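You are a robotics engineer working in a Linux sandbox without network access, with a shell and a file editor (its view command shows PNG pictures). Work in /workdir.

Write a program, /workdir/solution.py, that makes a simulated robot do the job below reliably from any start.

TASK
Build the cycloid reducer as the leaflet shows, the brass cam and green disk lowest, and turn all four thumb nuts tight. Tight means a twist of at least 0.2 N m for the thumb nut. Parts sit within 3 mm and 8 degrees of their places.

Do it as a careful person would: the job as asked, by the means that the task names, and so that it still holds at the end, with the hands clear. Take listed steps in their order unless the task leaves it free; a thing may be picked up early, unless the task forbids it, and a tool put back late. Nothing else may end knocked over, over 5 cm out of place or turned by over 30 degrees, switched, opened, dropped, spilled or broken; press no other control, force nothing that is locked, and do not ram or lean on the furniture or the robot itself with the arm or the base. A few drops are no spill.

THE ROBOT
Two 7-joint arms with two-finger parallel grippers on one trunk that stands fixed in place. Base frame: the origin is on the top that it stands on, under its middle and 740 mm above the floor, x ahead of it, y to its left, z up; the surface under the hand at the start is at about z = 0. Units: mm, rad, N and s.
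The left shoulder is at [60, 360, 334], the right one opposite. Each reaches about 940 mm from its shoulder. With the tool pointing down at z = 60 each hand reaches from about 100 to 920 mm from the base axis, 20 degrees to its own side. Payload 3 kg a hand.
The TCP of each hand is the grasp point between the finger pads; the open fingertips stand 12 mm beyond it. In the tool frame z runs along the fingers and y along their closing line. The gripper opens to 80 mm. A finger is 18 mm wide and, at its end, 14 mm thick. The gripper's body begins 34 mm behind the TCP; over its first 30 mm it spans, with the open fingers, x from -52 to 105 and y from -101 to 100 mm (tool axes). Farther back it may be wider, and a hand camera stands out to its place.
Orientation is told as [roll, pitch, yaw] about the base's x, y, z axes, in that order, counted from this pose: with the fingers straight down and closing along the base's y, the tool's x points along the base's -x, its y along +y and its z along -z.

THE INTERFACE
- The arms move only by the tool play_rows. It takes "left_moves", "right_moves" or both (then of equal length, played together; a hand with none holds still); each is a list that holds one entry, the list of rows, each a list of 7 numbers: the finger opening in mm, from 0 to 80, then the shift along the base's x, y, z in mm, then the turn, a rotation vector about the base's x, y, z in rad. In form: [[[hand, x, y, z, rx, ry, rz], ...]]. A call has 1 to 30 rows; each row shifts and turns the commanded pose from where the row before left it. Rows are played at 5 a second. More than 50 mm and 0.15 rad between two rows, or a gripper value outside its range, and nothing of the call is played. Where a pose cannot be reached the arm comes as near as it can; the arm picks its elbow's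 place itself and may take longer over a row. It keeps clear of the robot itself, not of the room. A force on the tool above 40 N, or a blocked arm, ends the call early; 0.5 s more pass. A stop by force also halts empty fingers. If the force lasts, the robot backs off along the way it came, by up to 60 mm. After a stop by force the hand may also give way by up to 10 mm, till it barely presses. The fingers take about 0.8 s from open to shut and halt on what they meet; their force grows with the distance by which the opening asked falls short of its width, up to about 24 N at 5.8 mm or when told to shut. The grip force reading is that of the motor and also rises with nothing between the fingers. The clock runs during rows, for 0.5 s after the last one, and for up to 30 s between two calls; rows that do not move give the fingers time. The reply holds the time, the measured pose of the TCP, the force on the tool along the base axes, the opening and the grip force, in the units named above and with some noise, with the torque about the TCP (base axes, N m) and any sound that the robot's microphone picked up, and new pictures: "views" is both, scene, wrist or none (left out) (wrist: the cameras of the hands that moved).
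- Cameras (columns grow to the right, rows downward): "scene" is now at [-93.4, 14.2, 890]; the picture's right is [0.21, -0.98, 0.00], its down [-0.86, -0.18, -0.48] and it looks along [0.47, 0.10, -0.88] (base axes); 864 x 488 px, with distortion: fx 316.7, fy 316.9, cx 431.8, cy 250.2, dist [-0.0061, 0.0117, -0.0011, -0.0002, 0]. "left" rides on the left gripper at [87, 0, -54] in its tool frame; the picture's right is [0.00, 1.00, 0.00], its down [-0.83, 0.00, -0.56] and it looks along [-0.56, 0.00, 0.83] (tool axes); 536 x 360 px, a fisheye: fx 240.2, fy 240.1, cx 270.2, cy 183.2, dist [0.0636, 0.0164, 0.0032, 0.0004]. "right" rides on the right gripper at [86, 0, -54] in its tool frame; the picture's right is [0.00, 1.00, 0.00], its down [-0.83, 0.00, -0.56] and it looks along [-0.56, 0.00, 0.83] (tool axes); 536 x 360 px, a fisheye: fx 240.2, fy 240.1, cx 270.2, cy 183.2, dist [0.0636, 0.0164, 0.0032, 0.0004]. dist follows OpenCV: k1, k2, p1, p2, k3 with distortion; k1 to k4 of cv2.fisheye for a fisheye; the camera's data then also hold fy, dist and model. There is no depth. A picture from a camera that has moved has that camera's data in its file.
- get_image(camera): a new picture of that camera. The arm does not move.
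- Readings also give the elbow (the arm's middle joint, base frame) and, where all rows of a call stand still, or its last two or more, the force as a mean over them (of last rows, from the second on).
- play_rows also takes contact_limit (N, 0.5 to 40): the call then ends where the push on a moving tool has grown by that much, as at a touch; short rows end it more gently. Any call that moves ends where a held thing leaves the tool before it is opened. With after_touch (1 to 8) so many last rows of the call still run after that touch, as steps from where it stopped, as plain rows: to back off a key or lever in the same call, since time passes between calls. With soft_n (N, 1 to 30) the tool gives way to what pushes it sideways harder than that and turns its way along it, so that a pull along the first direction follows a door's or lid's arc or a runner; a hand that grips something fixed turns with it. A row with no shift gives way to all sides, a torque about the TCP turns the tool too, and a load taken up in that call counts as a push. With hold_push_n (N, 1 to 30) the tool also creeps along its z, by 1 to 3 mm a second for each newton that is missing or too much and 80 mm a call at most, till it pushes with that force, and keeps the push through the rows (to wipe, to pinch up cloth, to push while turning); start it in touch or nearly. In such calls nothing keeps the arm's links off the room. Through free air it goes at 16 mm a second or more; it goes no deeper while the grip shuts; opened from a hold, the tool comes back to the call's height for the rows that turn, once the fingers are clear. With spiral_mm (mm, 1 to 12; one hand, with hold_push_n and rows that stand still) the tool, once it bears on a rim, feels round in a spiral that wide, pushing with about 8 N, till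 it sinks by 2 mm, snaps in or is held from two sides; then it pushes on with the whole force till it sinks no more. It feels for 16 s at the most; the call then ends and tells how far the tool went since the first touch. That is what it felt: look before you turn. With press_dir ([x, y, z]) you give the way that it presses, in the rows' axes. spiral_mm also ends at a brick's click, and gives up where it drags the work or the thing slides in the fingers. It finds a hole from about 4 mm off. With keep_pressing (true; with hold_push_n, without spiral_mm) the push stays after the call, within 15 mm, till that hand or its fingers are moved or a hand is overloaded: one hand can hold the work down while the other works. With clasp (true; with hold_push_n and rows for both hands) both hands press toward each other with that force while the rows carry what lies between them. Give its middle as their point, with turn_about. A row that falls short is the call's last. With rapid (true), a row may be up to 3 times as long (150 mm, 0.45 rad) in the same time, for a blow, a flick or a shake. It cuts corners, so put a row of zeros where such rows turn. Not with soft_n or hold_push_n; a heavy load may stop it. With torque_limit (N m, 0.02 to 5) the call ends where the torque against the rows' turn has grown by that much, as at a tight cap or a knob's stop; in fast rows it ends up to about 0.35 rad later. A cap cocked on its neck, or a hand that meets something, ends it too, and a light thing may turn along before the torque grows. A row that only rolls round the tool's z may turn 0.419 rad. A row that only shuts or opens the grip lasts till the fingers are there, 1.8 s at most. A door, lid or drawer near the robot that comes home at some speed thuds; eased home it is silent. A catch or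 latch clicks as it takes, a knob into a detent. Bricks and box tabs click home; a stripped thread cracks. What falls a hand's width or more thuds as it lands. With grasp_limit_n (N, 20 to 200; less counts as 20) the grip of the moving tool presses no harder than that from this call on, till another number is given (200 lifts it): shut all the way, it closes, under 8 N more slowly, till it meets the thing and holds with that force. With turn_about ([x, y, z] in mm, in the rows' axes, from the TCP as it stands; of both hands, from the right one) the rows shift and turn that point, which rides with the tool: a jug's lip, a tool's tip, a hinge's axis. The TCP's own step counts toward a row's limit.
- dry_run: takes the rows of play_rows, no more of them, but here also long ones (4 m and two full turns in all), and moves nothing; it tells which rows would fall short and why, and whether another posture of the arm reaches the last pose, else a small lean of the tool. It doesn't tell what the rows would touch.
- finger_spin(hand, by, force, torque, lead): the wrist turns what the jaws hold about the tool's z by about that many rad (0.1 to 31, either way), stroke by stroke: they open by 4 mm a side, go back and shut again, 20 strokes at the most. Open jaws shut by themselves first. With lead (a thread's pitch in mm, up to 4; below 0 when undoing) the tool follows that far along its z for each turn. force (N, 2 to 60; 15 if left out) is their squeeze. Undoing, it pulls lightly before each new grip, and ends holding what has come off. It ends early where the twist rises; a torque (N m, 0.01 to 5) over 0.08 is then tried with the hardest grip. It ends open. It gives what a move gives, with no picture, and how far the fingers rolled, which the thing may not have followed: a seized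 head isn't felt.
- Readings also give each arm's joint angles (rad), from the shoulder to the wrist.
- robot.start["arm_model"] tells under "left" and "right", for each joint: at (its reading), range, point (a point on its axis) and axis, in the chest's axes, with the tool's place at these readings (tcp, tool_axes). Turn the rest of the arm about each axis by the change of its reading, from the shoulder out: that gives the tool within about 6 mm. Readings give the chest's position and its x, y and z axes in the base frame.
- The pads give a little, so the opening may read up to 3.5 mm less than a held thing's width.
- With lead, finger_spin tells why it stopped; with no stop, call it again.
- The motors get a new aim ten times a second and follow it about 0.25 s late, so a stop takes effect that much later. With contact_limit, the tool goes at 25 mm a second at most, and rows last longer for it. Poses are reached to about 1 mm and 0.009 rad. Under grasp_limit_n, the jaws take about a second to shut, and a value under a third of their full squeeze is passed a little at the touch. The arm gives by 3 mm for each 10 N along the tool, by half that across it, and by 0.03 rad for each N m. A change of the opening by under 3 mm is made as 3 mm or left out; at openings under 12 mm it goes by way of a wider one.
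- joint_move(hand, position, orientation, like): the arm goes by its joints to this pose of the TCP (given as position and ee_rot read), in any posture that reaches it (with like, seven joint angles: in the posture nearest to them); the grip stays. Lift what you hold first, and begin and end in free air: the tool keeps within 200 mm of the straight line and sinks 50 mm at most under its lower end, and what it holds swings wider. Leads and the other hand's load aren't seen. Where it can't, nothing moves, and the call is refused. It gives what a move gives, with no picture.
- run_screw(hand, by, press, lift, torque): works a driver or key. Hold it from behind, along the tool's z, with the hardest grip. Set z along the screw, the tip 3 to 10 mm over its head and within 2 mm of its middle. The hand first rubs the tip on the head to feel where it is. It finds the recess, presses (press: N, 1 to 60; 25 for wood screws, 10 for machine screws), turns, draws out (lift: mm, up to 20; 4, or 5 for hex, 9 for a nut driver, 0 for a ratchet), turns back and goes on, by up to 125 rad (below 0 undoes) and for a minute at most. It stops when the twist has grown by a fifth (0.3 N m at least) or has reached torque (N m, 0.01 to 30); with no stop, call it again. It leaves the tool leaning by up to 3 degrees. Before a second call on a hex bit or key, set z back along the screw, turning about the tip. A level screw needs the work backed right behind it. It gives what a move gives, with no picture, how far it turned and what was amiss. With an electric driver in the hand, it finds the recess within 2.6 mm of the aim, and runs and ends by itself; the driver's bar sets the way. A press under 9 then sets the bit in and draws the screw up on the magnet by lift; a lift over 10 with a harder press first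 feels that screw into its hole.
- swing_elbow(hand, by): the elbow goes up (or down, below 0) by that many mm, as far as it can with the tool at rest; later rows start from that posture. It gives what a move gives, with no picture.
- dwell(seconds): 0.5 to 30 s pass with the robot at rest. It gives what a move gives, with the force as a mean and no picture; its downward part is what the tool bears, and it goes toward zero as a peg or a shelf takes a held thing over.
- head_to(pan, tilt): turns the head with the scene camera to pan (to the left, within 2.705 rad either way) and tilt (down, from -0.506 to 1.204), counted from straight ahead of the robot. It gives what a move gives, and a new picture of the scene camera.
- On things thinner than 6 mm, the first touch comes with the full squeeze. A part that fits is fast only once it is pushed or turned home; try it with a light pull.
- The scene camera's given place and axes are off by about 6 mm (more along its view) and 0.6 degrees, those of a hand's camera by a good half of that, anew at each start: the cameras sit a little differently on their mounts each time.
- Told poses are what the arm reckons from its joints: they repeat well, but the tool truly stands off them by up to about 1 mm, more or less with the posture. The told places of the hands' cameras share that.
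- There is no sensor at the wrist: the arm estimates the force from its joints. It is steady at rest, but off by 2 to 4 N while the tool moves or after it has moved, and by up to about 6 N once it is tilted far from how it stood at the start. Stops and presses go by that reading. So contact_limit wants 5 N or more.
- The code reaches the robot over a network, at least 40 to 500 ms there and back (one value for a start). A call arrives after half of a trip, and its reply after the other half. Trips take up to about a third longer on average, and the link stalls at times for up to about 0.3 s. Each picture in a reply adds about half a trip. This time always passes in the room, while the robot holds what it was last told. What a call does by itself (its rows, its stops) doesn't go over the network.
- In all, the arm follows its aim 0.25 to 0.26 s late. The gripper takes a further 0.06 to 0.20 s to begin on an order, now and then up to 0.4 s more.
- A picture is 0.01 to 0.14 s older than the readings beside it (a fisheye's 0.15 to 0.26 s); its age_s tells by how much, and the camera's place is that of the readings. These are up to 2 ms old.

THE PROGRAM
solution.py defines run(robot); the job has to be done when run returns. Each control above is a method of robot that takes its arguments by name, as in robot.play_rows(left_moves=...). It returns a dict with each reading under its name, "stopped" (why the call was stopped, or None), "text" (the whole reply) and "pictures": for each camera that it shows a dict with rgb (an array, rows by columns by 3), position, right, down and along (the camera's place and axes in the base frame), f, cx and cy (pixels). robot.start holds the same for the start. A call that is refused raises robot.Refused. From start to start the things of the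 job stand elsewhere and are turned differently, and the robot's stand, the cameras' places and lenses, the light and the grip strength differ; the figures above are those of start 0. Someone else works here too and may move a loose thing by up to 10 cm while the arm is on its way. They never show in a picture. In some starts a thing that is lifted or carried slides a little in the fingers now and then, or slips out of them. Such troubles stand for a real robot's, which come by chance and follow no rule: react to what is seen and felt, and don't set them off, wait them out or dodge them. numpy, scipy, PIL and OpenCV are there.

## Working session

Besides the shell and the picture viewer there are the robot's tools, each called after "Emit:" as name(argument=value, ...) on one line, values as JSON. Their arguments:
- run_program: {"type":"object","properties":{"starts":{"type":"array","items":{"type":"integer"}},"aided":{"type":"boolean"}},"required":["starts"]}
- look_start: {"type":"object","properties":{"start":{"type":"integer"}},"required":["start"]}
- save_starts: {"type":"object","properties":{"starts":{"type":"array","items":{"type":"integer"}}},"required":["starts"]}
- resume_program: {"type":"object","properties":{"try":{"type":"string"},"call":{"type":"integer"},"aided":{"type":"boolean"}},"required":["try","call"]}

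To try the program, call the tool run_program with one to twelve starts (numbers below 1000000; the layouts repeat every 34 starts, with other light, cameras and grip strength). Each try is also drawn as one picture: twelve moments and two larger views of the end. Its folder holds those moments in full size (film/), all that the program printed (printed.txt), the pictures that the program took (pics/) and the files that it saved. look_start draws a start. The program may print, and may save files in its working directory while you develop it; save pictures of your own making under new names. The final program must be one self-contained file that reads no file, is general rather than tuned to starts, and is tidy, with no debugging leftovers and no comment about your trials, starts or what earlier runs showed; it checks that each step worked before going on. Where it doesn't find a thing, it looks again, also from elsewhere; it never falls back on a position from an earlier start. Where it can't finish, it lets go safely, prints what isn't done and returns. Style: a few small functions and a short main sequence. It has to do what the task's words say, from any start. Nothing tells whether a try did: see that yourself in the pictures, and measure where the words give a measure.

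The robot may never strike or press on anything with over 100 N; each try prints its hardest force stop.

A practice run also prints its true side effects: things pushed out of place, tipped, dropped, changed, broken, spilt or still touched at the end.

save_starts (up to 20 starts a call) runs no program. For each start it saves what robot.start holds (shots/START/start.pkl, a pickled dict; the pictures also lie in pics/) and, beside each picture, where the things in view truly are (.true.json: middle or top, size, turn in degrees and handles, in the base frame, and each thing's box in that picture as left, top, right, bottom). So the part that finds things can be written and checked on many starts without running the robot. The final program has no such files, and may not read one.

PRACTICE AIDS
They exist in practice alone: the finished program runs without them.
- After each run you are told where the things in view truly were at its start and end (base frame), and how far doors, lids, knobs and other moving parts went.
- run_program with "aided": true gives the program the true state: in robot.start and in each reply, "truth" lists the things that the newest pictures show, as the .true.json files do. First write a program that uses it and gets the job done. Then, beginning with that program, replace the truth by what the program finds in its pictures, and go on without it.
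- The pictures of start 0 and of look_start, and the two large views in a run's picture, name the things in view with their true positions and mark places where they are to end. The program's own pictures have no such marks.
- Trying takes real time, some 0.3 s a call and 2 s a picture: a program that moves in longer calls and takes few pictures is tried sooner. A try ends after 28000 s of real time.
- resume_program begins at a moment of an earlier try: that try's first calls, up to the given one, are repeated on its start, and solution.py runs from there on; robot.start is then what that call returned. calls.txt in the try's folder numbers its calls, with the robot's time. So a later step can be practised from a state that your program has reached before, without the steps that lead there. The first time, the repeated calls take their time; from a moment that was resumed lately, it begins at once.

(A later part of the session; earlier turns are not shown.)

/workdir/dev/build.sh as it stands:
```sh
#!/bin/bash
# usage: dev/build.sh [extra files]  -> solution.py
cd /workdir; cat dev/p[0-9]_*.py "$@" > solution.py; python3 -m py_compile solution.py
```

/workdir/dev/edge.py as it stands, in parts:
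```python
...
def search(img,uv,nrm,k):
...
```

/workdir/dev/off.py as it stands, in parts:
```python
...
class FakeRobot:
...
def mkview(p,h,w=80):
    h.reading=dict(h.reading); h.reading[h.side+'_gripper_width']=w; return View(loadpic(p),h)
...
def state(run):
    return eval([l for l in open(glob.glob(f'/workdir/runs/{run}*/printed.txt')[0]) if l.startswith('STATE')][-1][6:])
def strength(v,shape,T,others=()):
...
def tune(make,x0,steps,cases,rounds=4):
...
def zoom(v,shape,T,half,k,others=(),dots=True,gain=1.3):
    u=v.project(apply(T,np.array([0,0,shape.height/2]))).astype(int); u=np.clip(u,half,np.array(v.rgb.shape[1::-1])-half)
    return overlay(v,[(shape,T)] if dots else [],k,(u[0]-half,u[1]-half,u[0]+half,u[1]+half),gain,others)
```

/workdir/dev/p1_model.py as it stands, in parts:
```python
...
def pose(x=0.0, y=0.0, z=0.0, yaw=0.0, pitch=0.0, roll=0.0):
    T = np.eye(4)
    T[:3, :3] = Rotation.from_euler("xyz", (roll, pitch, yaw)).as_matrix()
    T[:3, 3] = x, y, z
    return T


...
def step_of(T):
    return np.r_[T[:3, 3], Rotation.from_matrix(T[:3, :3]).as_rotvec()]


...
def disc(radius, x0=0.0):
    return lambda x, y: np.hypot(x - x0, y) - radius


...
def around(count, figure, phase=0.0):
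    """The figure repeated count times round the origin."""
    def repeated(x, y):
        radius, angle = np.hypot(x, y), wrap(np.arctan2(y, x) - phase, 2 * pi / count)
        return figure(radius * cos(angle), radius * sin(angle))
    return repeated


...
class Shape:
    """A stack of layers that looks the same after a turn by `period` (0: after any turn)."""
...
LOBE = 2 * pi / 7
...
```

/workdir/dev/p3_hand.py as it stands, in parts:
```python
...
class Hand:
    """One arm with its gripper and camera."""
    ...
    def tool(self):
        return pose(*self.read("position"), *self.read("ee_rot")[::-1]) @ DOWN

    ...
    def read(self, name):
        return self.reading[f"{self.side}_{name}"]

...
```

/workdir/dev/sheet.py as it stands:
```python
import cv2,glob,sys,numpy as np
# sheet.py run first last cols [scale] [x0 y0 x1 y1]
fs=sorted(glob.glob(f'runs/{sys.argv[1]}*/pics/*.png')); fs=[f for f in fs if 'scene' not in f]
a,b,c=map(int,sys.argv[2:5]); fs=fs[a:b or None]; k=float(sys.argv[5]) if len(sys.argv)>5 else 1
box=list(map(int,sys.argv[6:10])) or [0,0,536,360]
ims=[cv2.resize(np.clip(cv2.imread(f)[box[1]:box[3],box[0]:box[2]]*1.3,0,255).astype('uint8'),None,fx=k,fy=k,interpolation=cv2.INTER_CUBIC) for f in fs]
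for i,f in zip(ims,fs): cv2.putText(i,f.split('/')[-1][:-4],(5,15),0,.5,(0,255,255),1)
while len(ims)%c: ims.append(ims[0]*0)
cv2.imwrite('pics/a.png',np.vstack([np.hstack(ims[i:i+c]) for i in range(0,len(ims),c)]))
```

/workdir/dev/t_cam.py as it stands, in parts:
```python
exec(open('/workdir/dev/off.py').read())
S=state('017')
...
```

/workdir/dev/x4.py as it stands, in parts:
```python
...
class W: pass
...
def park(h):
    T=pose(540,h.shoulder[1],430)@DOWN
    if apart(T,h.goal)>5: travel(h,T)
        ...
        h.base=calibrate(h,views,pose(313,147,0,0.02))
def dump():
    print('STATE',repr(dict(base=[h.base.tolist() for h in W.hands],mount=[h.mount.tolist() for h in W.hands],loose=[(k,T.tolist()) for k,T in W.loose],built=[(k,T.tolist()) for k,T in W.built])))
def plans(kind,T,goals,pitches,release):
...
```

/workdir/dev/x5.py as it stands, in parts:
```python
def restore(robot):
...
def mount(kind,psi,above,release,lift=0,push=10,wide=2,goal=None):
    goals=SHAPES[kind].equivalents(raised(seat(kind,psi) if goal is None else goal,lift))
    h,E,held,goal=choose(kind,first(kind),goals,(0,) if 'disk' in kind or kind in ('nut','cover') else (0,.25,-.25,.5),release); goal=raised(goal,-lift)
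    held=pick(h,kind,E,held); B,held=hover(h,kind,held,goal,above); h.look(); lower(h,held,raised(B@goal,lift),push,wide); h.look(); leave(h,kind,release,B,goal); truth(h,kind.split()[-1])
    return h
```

View /workdir/pics/a.png

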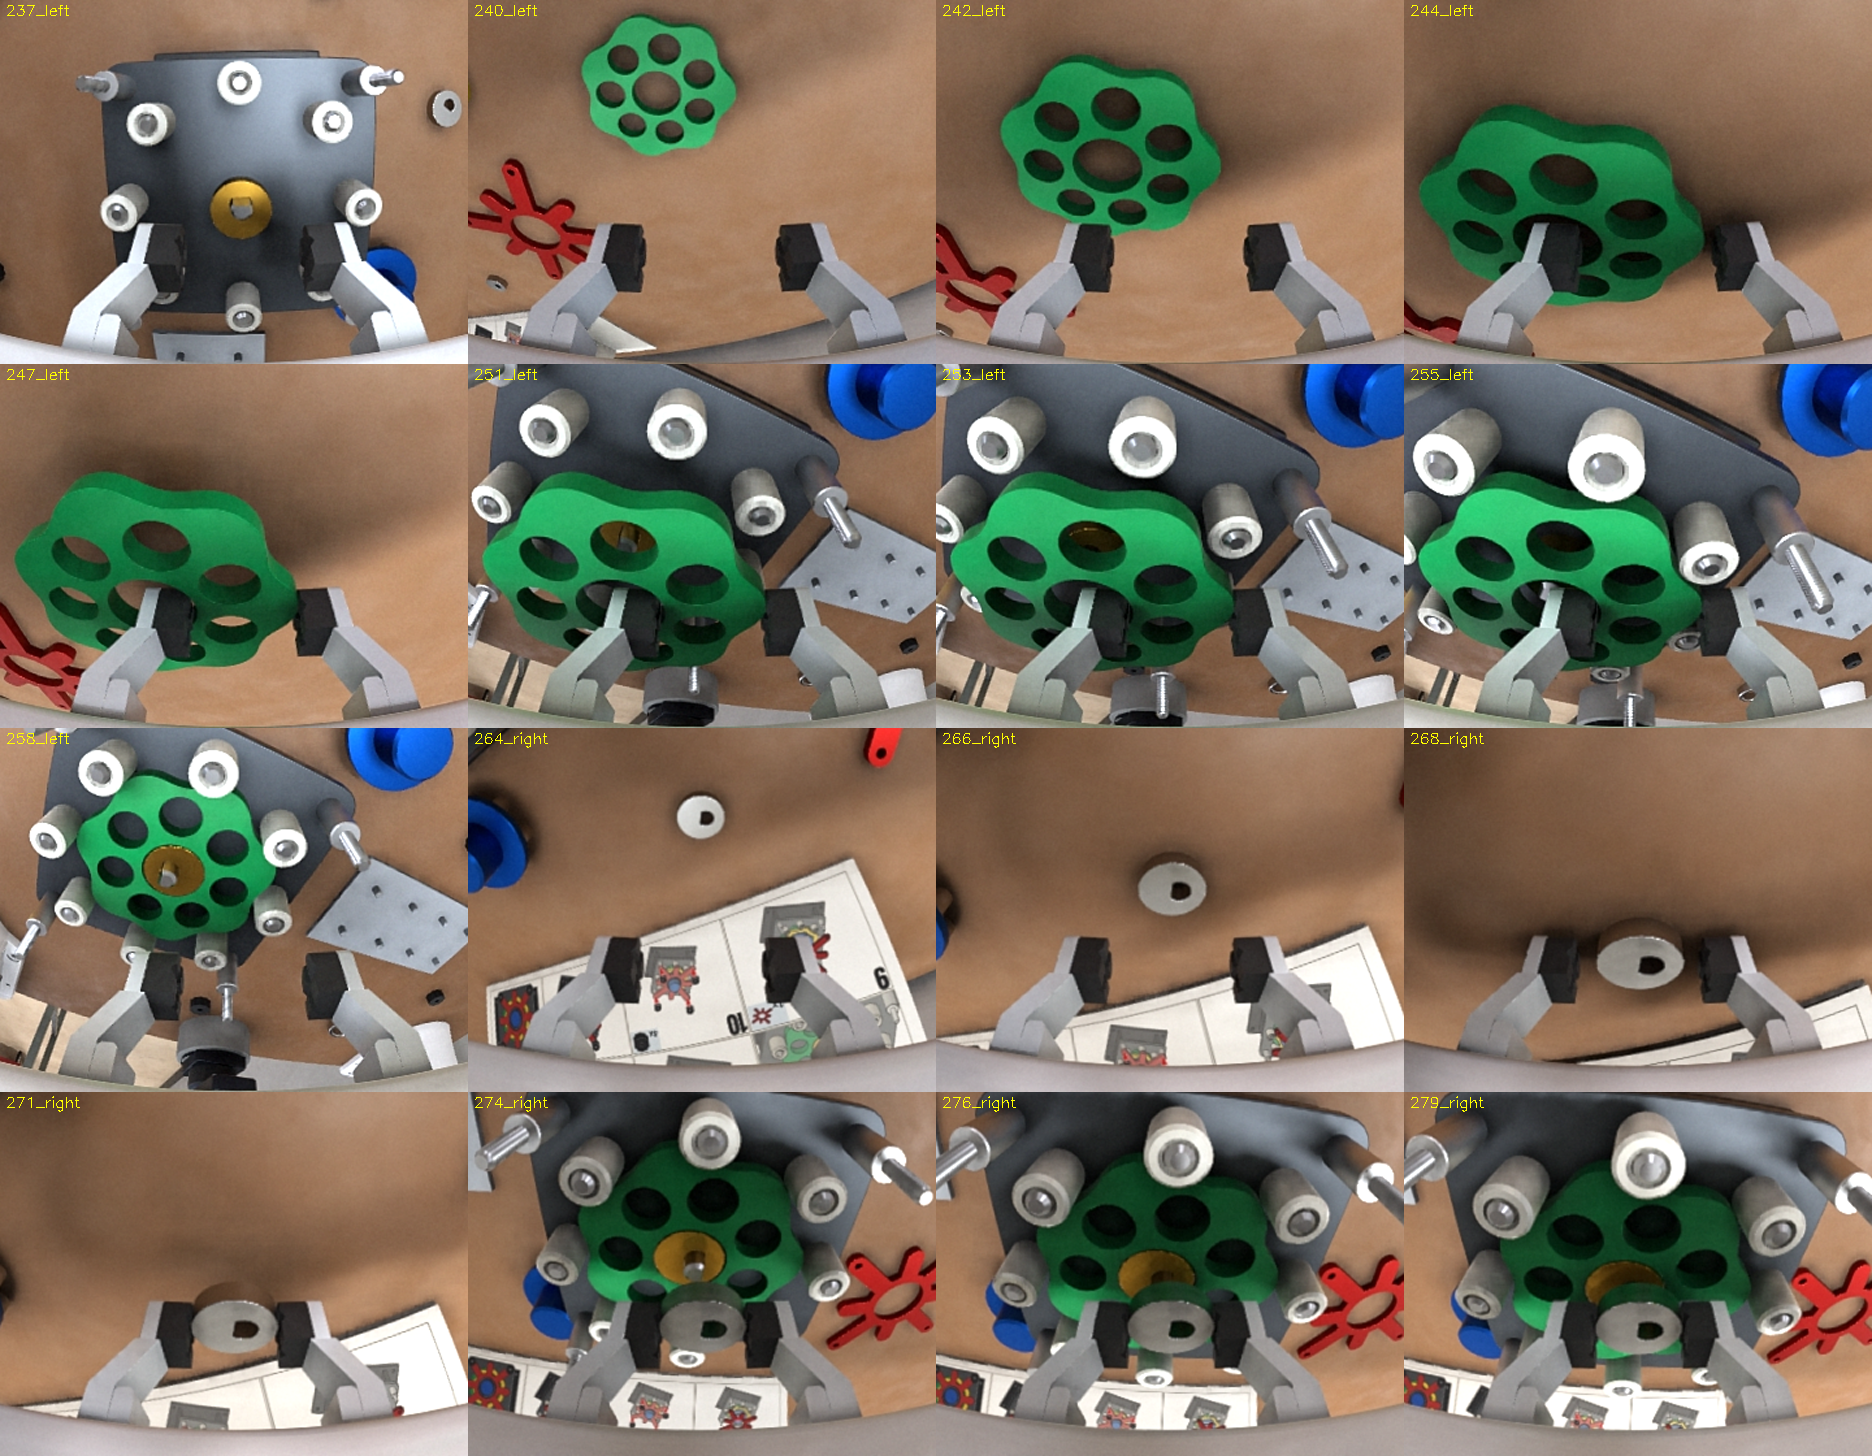

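```bash
cd /workdir
python3 - <<'E'
p='dev/x4.py'; s=open(p).read()
s=s.replace("def dump():\n    print('STATE',repr(dict(base=[h.base.tolist() for h in W.hands],mount=[h.mount.tolist() for h in W.hands],loose=[(k,T.tolist()) for k,T in W.loose],built=[(k,T.tolist()) for k,T in W.built])))",
"def dump():\n    open('state.txt','w').write('STATE '+repr(dict(base=[h.base.tolist() for h in W.hands],mount=[h.mount.tolist() for h in W.hands],loose=[(k,T.tolist()) for k,T in W.loose],built=[(k,T.tolist()) for k,T in W.built])))")
open(p,'w').write(s)
p='dev/off.py'; s=open(p).read()
s=s.replace("for l in open(glob.glob(f'/workdir/runs/{run}*/printed.txt')[0])","for f in glob.glob(f'/workdir/runs/{run}*/**/*.txt',recursive=True) for l in open(f)")
open(p,'w').write(s)
E
cat > dev/x5m.py <<'E'
def run(robot):
    L,R=restore(robot); psi=pi/2
    W.loose=[(k,T@pose(yaw=pi*(k=='steel cam'))) for k,T in W.loose]
    try:
        h=mount('brass cam',psi,20,40)
        h=mount('green disk',psi,25,42,14)
        h=mount('steel cam',psi,14,38)
        h=mount('yellow disk',psi,16,42,6)
        h=mount('flange',psi,24,52)
        h=mount('bearing',psi,31,62)
        h=mount('cover',psi,29,26)
        park(h)
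    finally: dump()
    print('end')
E
dev/build.sh dev/x4.py dev/res.py dev/x5.py dev/x5m.py
```

```text
(no output)
```

Emit:
resume_program(try="017_start0", call=175, aided=true)

```text
start 0: the program ran to its end; ended at 639 s after 162 calls; force stops 0; side effects: none; picture: runs/021_start0/film.png
truly, at the start (base frame, mm): ring roller middle [474.0, -75.0, 11.0], turned -143.0 degrees; ring roller middle [381.0, 250.0, 11.0], turned 65.0 degrees; ring roller middle [483.0, -258.0, 11.0], turned 158.0 degrees; ring roller middle [174.0, -188.0, 11.0], turned 86.0 degrees; ring roller middle [186.0, 186.0, 11.0], turned -83.0 degrees; ring roller middle [138.0, 151.0, 11.0], turned 52.0 degrees; ring roller middle [202.0, 67.0, 11.0], turned -37.0 degrees; ring roller middle [514.0, 67.0, 11.0], turned 7.0 degrees; brass cam middle [202.0, 590.0, 5.0], turned 43.0 degrees; lobed disk middle [354.0, 548.0, 4.0], turned -170.0 degrees; steel cam middle [478.0, 193.0, 5.0], turned 58.0 degrees; lobed disk middle [247.0, 388.0, 4.0], turned -9.0 degrees; output flange middle [418.0, 49.0, 25.0], turned 168.0 degrees; ball bearing middle [91.0, -165.0, 6.0], turned -36.0 degrees; spider cover middle [419.0, 356.0, 4.0], turned -168.0 degrees; thumb nut middle [262.0, -329.0, 6.0], turned -37.0 degrees
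truly, at the end (base frame, mm): ring roller middle [310.0, 94.0, 89.0], turned -123.0 degrees; ring roller middle [366.0, 150.0, 89.0], turned 2.0 degrees; ring roller middle [310.0, 206.0, 89.0], turned -170.0 degrees; ring roller middle [350.0, 110.0, 89.0], turned 164.0 degrees; ring roller middle [254.0, 150.0, 89.0], turned -90.0 degrees; ring roller middle [350.0, 190.0, 89.0], turned 68.0 degrees; ring roller middle [270.0, 110.0, 89.0], turned -61.0 degrees; ring roller middle [270.0, 190.0, 89.0], turned -36.0 degrees; lobed disk middle [309.0, 145.0, 82.0], turned 67.0 degrees; lobed disk middle [309.0, 151.0, 91.0], turned -137.0 degrees; output flange middle [309.0, 154.0, 112.0], turned 73.0 degrees; ball bearing middle [91.0, -165.0, 6.0], turned -36.0 degrees; spider cover middle [310.0, 150.0, 113.0], turned -180.0 degrees; thumb nut middle [262.0, -329.0, 6.0], turned -37.0 degrees; thumb nut middle [190.0, -259.0, 6.0], turned -10.0 degrees; thumb nut middle [69.0, 47.0, 6.0], turned 92.0 degrees
-0.21] vs seen [-0.58  0.13 -0.06  0.13 -0.15 -0.01]
TRAVEL [-222.18 -311.56  -81.97   -0.01    0.     -2.59] None 13.0]
right_position: [540.3, -359.6, 429.3]
right_ee_rot: [0.003, 0.0, -0.003]
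right_contact_force: [0.3, 0.0, 0.4]
right_moment: [-0.03, 0.13, 0.02]
right_gripper_width: 51.7
right_finger_force: 0.1
right_joint angles: [0.054, -0.255, -0.049, 2.1, -0.009, 1.297, 0.012]
right_elbow: [60.1, -363.9, 661.1]
left joints allow a turn about the tool's z of: [2.443, -0.873]
chest position: [0.1, -0.1, 333.9]
chest axes: [[1.0, 0.0, 0.0], [0.0, 1.0, 0.0], [0.0, 0.0, 1.0]]
head pan, tilt: [0.211, 1.068]
    in hand 0.09 [-0.23  0.16 -0.02 -0.07 -0.08  0.  ]
    base 0.0 [0. 0. 0. 0. 0. 0.]
    err [-0.63  0.66  2.02  0.13 -0.52  0.05]
    lowered pos [309.8, 146.3, 161.7] rot [0.004, 0.256, -0.974] F [0.4, -0.9, 0.8] w 0.0 
    short [-0.83  0.66  1.52  0.13 -0.52  0.05]
    open pos [309.8, 146.3, 161.8] rot [0.004, 0.256, -0.974] F [0.4, -1.0, 0.7] w 61.9 
    SEATED 0.29 [ 0.99  0.14  0.69 -0.12  0.27 -0.09]
    TRUTH ball bearing [91.0, -165.0, 6.0] -36.0 0 [0.0, 12.0]
cover left [ 419.    356.      0.     -0.     -0.   -168.01] plan 0 cost 3.5 pitch 0
    found 0.76 0.64 [ 1.37  0.02  0.02  0.01  0.07 -0.15]
    down pos [428.4, 304.8, 14.7] rot [0.009, -0.007, -1.358] F [0.5, 0.1, -1.2] w 25.8 
    3 views 0.73 [-0.41  0.01  0.1   0.01  0.05  0.03]
    shut pos [428.4, 304.8, 14.8] rot [0.009, -0.007, -1.36] F [0.4, 0.4, 0.0] w 17.3 
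    lifted pos [428.4, 304.8, 44.6] rot [0.008, -0.002, -1.358] F [0.2, -0.8, -1.7] w 17.3 
    in hand 0.39 vs plan [-0.76  0.85 -1.05 -0.84  0.4  -0.42] vs seen [-0.58 -0.68 -0.32 -0.34 -0.12 -0.11]
    in hand 0.8 [-0.87 -0.64  0.48  0.54  0.19  0.07]
    base 0.72 [-0.08 -0.21 -0.46  0.04  0.03  0.04]
    err [-0.88 -0.32  0.29 -0.36 -0.25  0.38]
    lowered pos [310.3, 96.4, 138.5] rot [0.007, -0.011, -1.557] F [-0.1, -0.8, -0.9] w 17.3 left hand): the force on the tool changed by as much as was asked; the c
    short [-0.6   0.35 22.15 -0.07 -0.13  0.27]
    spiral pos [310.8, 97.0, 122.9] rot [-0.009, -0.007, -1.569] F [-0.4, -0.2, 0.7] w 17.3 left hand): it sank and bears again, or is held from two sides; the comm
    short [ 0.3   1.01  6.76  0.15  0.78 -0.43] moved [  0.4   0.6 -15.6] 4.0 s
    open pos [310.8, 96.9, 122.9] rot [-0.009, -0.009, -1.569] F [-0.3, -0.9, -0.7] w 26.5 
    SEATED 0.27 [ 0.58 -0.35 -1.1   0.55 -1.79  0.11]
    TRUTH spider cover [310.0, 150.0, 113.0] -180.0 0 [109.0, 117.0]
end
```

```bash
cd /workdir; ls runs/021_start0; grep -v -e STATE -e '^left_' -e '^right_' -e '^chest' -e '^head' runs/021_start0/printed.txt | cut -c1-190 | sed -n 16,100p
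```

```text
calls.txt
film
film.png
pics
printed.txt
solution.py
state.txt
    TRUTH steel cam [478.0, 193.0, 5.0] 58.0 0 [0.0, 9.0]
green disk left [ 354.    548.      0.     -0.     -0.   -170.01] plan 0 cost 7.1 pitch 0
    found 0.85 0.84 [-1.05  0.07 -0.06 -0.03  0.01  0.5 ]
    down pos [367.1, 574.8, 17.1] rot [-0.002, -0.005, -0.494] F [-0.5, -1.3, 0.0] w 46.2 
    3 views 0.75 [ 0.01  0.02 -0.12 -0.02  0.02 -0.01]
    shut pos [367.1, 574.8, 17.1] rot [-0.004, -0.005, -0.494] F [-0.6, -1.4, 0.0] w 35.4 
    lifted pos [367.2, 574.4, 46.7] rot [-0.004, -0.005, -0.494] F [-0.1, -0.8, -1.2] w 35.4 
    in hand 0.7 vs plan [-0.29 -0.19 -1.02  0.23 -0.06 -0.05] vs seen [-0.41  0.41 -0.58 -0.04 -0.11 -0.27]
    in hand 0.77 [-0.14  0.17  0.13 -0.1  -0.1   0.08]
    base 0.66 [-0.33 -0.66 -0.21 -0.06 -0.1   0.03]
    err [-0.27 -0.22 -0.25 -0.06  0.43 -0.04]
    lowered pos [323.6, 117.5, 116.4] rot [-0.004, -0.007, -2.691] F [-0.9, -1.0, -2.1] w 35.4 left hand): the force on the tool changed by as much as was asked; the c
    short [ 0.03  0.28  6.95 -0.06  0.43 -0.04]
    spiral pos [324.4, 118.0, 106.7] rot [-0.038, -0.009, -2.646] F [0.2, 1.2, 1.4] w 35.4 left hand): it sank and bears again, or is held from two sides; the comm
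    short [-0.71  0.65 -1.68  1.61  1.42  2.53] moved [ 0.8  0.4 -9.7] 11.4 s
    open pos [324.2, 117.9, 106.7] rot [-0.038, -0.009, -2.646] F [-0.6, -0.9, 0.3] w 42.5 
    SEATED 0.87 [ 0.13  0.02  0.12 -0.3  -0.05  2.17]
    TRUTH lobed disk [309.0, 145.0, 82.0] 66.0 0 [78.0, 87.0]
    TRUTH lobed disk [247.0, 388.0, 4.0] -9.0 0 [0.0, 9.0]
steel cam right [ 478.    193.      0.     -0.     -0.   -122.01] plan 0 cost 7.8 pitch 0.25
    found 0.92 0.92 [-0.08  0.5  -0.01 -0.   -0.    1.68]
    down pos [477.9, 193.6, 16.8] rot [0.004, 0.251, 2.698] F [-0.3, 0.1, 2.0] w 43.2 
    3 views 0.93 [-0.08 -0.01 -0.01 -0.01 -0.    0.28]
    shut pos [477.8, 193.6, 16.9] rot [0.004, 0.251, 2.698] F [-0.6, 0.0, 2.3] w 28.9 
    lifted pos [477.7, 193.4, 47.2] rot [0.004, 0.251, 2.698] F [0.4, -0.3, -0.2] w 28.9 
    in hand 0.8 vs plan [-0.07  0.31 -0.73 -0.48 -0.03  0.76] vs seen [-0.27  0.4  -0.26 -0.39 -0.24  0.3 ]
    in hand 0.84 [ 0.26 -0.22 -0.19 -0.68 -0.54  0.34]
    base 0.81 [-0.2  -0.31  0.24 -0.07 -0.06  0.05]
    err [-0.05  0.29  0.93  0.15  0.07 -0.12]
    lowered pos [311.1, 153.0, 104.6] rot [-0.007, 0.271, 0.07] F [0.8, 0.2, -0.9] w 28.9 
    short [-0.15  0.19  0.53  0.15  0.07 -0.12]
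    open pos [311.0, 152.9, 104.6] rot [-0.007, 0.271, 0.07] F [0.7, -0.4, -0.1] w 37.7 
    SEATED 0.86 [-0.15  0.78  0.88 -0.25 -0.43 -0.51]
    TRUTH brass cam [310.0, 147.0, 83.0] -89.0 0 [78.0, 87.0]
    TRUTH steel cam [310.0, 153.0, 92.0] -93.0 0 [87.0, 96.0]
yellow disk right [247. 388.   0.   0.   0.  -9.] plan 0 cost 8.6 pitch 0
    found 0.83 0.87 [-0.2  -1.65 -0.05 -0.03 -0.    0.26]
    down pos [234.0, 360.8, 17.6] rot [0.0, 0.003, 2.763] F [0.8, 0.7, -0.5] w 45.9 
    3 views 0.74 [-0.    0.08 -0.09 -0.03  0.01  0.  ]
    shut pos [234.0, 360.7, 17.6] rot [0.0, 0.003, 2.763] F [0.6, 0.2, -0.4] w 35.7 
    lifted pos [234.0, 360.2, 47.2] rot [0.0, 0.003, 2.763] F [0.6, -0.9, -1.1] w 35.7 
    in hand 0.81 vs plan [-0.5   0.15 -1.41 -0.47 -0.05  0.2 ] vs seen [-0.77 -0.13 -0.67 -0.24 -0.05  0.1 ]
    in hand 0.78 [-0.03  0.21  0.1   0.1  -0.09 -0.17]
    base 0.75 [-0.25 -0.25 -0.09  0.03  0.08 -0.06]
    err [-0.6  -0.04 -0.04  0.29  0.11 -0.28]
    lowered pos [296.9, 181.1, 111.4] rot [0.004, 0.009, 0.447] F [-0.7, 1.4, -0.2] w 35.7 
    short [-0.13  0.14  0.46  0.24  0.22 -0.28]
    open pos [296.9, 181.1, 111.4] rot [0.004, 0.009, 0.447] F [-0.6, 1.4, 0.2] w 41.8 
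    SEATED 0.94 [ 0.38  0.31  0.22 -0.12  0.36 -0.2 ]
    TRUTH lobed disk [309.0, 145.0, 82.0] 66.0 0 [78.0, 87.0]
    TRUTH lobed disk [309.0, 152.0, 91.0] -142.0 0 [87.0, 96.0]
flange right [418.    49.     0.     0.     0.   168.01] plan 0 cost 1.0 pitch 0
    found 0.65 0.53 [-0.1  -0.21 -0.04  0.02  0.01 -9.59]
    down pos [417.4, 48.6, 42.9] rot [0.004, 0.002, 1.768] F [0.4, 0.5, 0.8] w 52.7 
    3 views 0.56 [-0.14 -0.25 -0.04  0.01  0.    0.1 ]
    shut pos [417.6, 48.5, 43.0] rot [0.004, 0.002, 1.768] F [0.7, 0.7, 0.6] w 39.8 
    lifted pos [418.0, 48.6, 73.0] rot [0.004, 0.002, 1.768] F [1.1, 1.1, -2.6] w 39.8 
    in hand 0.78 vs plan [ 0.75  0.79 -0.78  1.33 -1.04  0.58] vs seen [ 0.07  1.46 -0.7   1.38 -0.81  0.4 ]
    in hand 0.74 [ 0.08  0.12 -0.33 -0.11 -0.1  -0.39]
    base 0.79 [-0.03 -0.14  0.32 -0.01 -0.03  0.05]
    err [-0.34  0.47  0.47 -0.05 -0.04  0.12]
    lowered pos [309.6, 150.5, 138.9] rot [-0.002, 0.028, 0.131] F [0.1, 1.0, -2.2] w 39.8 right hand): the force on the tool changed by as much as was asked; the 
    short [-0.44  0.57 15.87 -0.05 -0.04  0.12]
    spiral pos [308.6, 153.3, 129.6] rot [-0.002, 0.024, 0.115] F [0.7, -0.1, -1.7] w 39.8 right hand): it sank and bears again, or is held from two sides; the com
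    short [-1.26  3.39  6.57 -0.03 -0.27 -0.79] moved [-1.   2.8 -9.5] 5.0 s
    open pos [308.9, 153.3, 129.6] rot [-0.002, 0.024, 0.115] F [1.1, 0.6, -0.3] w 51.7 
    SEATED 0.27 [ 0.02  0.23  0.36 -0.2   0.13  0.89]
    TRUTH output flange [309.0, 154.0, 112.0] 73.0 0 [87.0, 137.0]
bearing left [  91. -165.    0.    0.    0.  -36.] plan 6 cost 6.9 pitch 0.25
    found 0.69 0.64 [ 0.03  2.21 -0.01  0.   -0.    0.  ]
    down pos [89.0, -165.5, 59.2] rot [-0.002, 0.255, 2.712] F [-1.3, -0.6, -0.1] w 65.3 
    3 views 0.68 [-0.23  0.02 -0.02  0.   -0.01  0.  ]
    shut pos [89.0, -165.4, 59.2] rot [-0.004, 0.255, 2.712] F [-1.3, -0.6, -0.1] w 0.0 
    lifted pos [89.0, -165.6, 89.6] rot [-0.004, 0.255, 2.712] F [-1.3, -0.4, -0.7] w 0.0 
    in hand 0.28 vs plan [ -1.03   1.3  -42.45   0.35  -0.45  -0.21] vs seen [-0.58  0.13 -0.06  0.13 -0.15 -0.01]
TRAVEL [-222.18 -311.56  -81.97   -0.01    0.     -2.59] None 13.0]
left joints allow a turn about the tool's z of: [2.443, -0.873]
    in hand 0.09 [-0.23  0.16 -0.02 -0.07 -0.08  0.  ]
    base 0.0 [0. 0. 0. 0. 0. 0.]
    err [-0.63  0.66  2.02  0.13 -0.52  0.05]
    lowered pos [309.8, 146.3, 161.7] rot [0.004, 0.256, -0.974] F [0.4, -0.9, 0.8] w 0.0 
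    short [-0.83  0.66  1.52  0.13 -0.52  0.05]
    open pos [309.8, 146.3, 161.8] rot [0.004, 0.256, -0.974] F [0.4, -1.0, 0.7] w 61.9 
    SEATED 0.29 [ 0.99  0.14  0.69 -0.12  0.27 -0.09]
    TRUTH ball bearing [91.0, -165.0, 6.0] -36.0 0 [0.0, 12.0]
```

View /workdir/runs/021_start0/film.png

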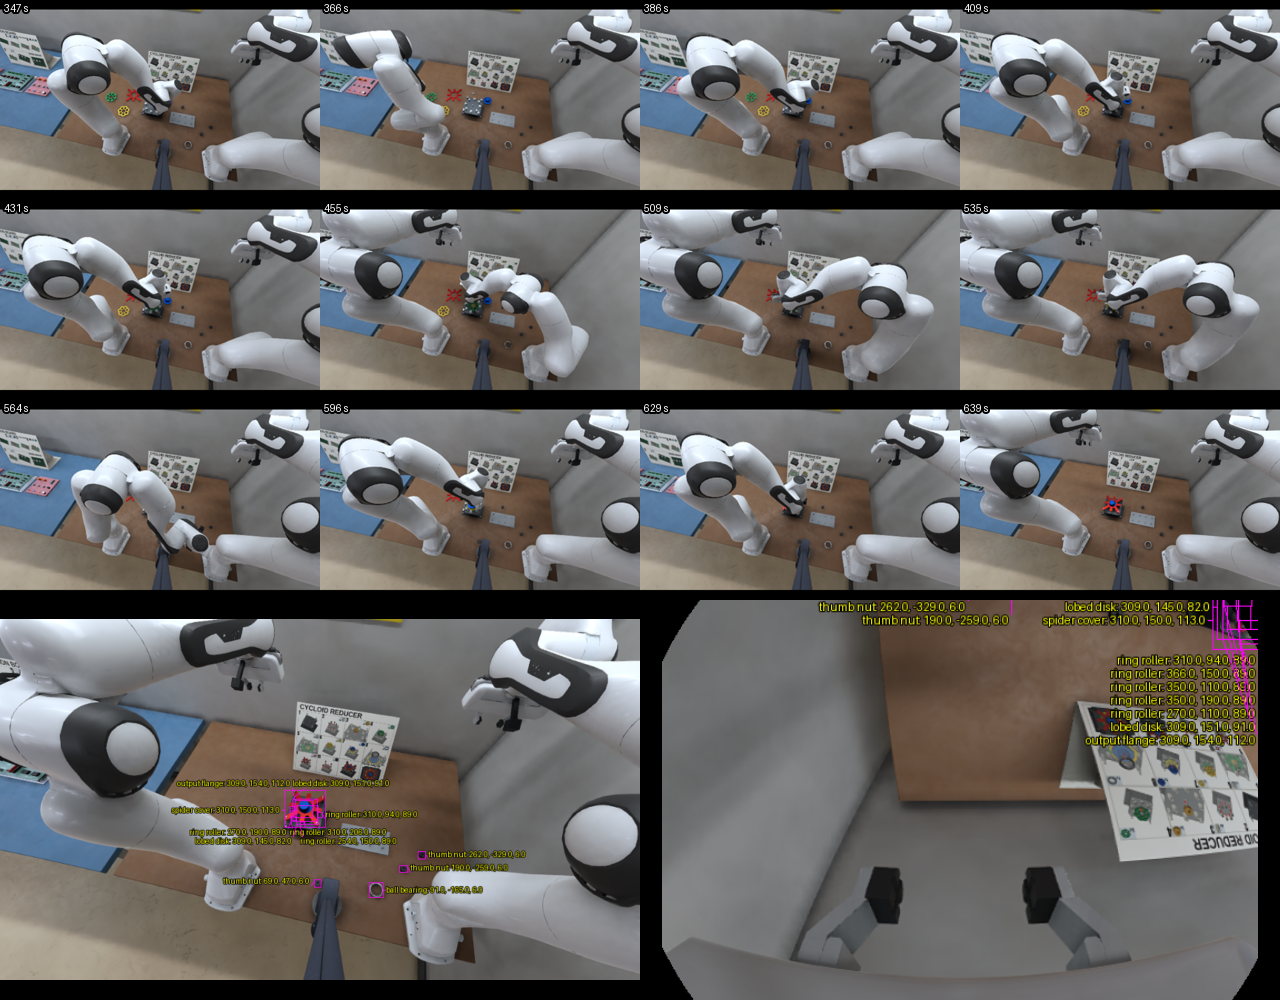

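```bash
cd /workdir; ls runs/021_start0/pics/*.png | sed 's/.*\///' | tr '\n' ' '; python3 dev/sheet.py 021 35 44 3 1.6 90 60 450 360
```

```text
215_left.png 217_left.png 219_left.png 223_left.png 227_left.png 229_left.png 231_left.png 235_left.png 238_left.png 240_left.png 242_left.png 245_left.png 249_left.png 251_left.png 253_left.png 255_left.png 258_left.png 265_right.png 267_right.png 269_right.png 273_right.png 276_right.png 278_right.png 280_right.png 283_right.png 287_right.png 289_right.png 291_right.png 294_right.png 297_right.png 299_right.png 301_right.png 305_right.png 308_right.png 310_right.png 312_right.png 315_right.png 318_right.png 320_right.png 323_right.png 325_right.png 328_right.png 339_left.png 342_left.png 344_left.png 347_left.png 351_left.png 355_left.png 358_left.png 361_left.png 364_left.png 366_left.png 368_left.png 371_left.png 374_left.png 376_left.png 378_left.png 381_left.png 384_left.png 
```

View /workdir/pics/a.png

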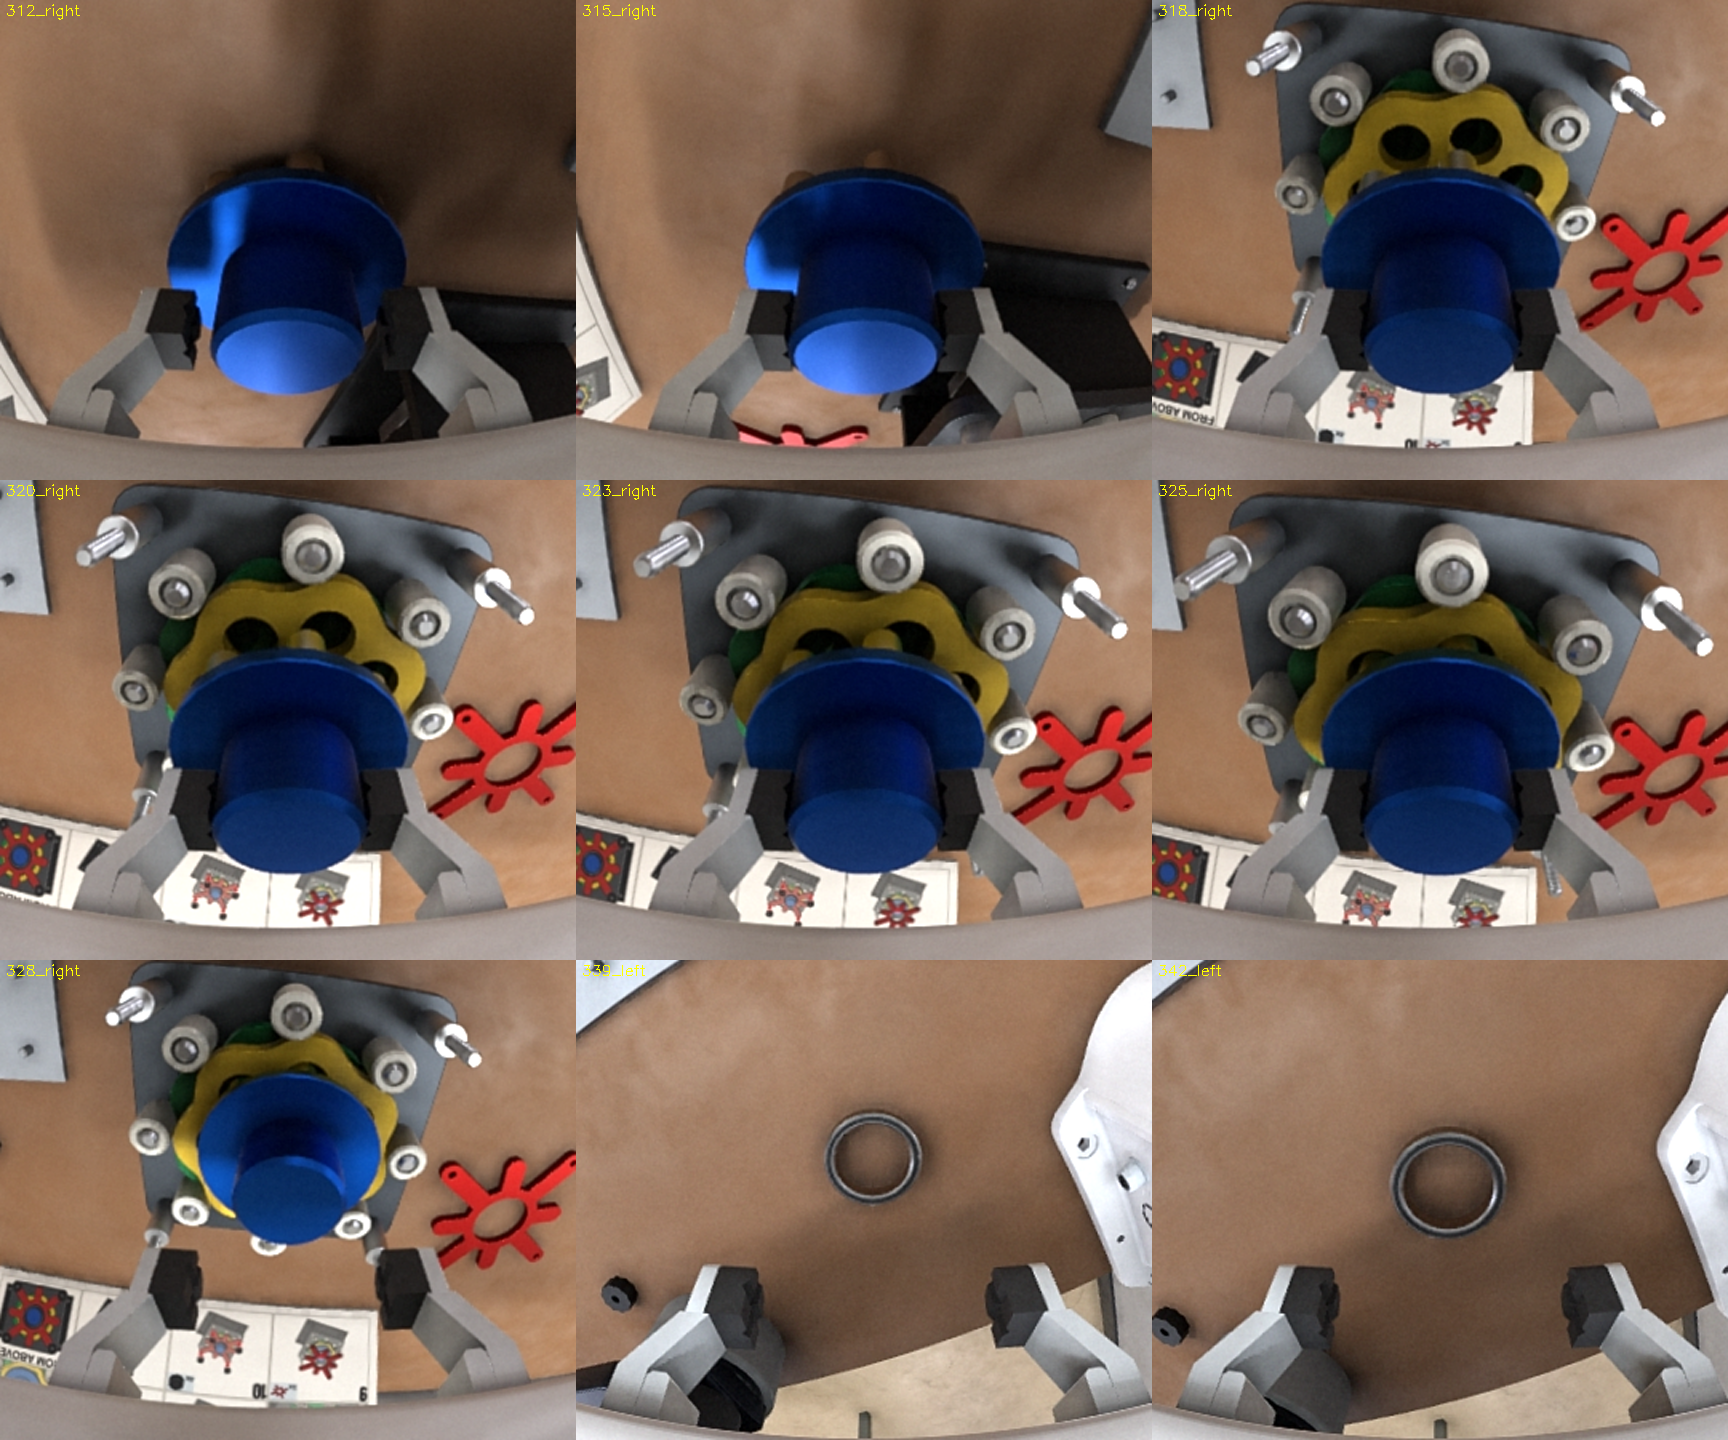

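```bash
cd /workdir; cat > dev/t_fl.py <<'E'
exec(open('/workdir/dev/off.py').read())
S=state('017')
h=Hand(FakeRobot(0),'right'); h.mount=np.array(S['mount'][1]); B=np.array(S['base'][1])
V=lambda n,w:mkview(f'runs/021_start0/pics/{n}_right.png',h,w)
T0=pose(417.9,48.8,0,np.radians(168)); sp=(1,1,.1,.001,.001,.01)
v0=V(312,52.7); held=inv(v0.tool)@T0
cases=[(V(310,52.7),T0,sp,()),(v0,T0,sp,())]+[(v,v.tool@held,(1,1,.5,.02,.02,.01),()) for v in (V(315,39.8),V(318,39.8),V(320,39.8))]
mk=lambda rp,cp,z1,z2,R,c1,rh,H,ch:Shape(37,LOBE,(around(7,disc(rp,29)),0,z1,0,cp),(disc(R),z1,z2,c1),(disc(rh),z2,H,ch))
x,Ts=tune(mk,(6,1,17,22,37,.6,19.9,50,1.5),(.25,.3,.4,.4,.2,.2,.1,.3,.3),cases,3)
for c,T in zip(cases,Ts): print(step_of(inv(c[1])@T)*(1,1,1,57,57,57))
cv2.imwrite('pics/a.png',np.vstack([np.hstack([zoom(c[0],mk(*map(float,x)),T,85,3,c[3],dots=d,gain=2) for c,T in list(zip(cases,Ts))[1:]]) for d in (0,1)]))
E
python3 dev/t_fl.py
```

```text
[ 5.83  1.2  16.47 22.   37.    0.73 19.9  49.4   1.9 ] 1.278
[ 5.93  1.56 16.47 22.   36.92  0.65 19.9  49.4   2.02] 1.315
[ 5.93  1.63 16.37 21.9  36.87  0.7  19.88 49.47  2.02] 1.324
[-0.37 -0.49 -0.08 -0.01  0.04  0.2 ]
[-0.52  0.11 -0.07 -0.01 -0.02  0.35]
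[ 0.09  0.41  0.18 -0.09 -0.32  0.17]
[-0.07  0.48 -0.09  0.15 -0.04  0.6 ]
[-0.02  0.54 -0.11  0.26 -0.11  0.52]
```

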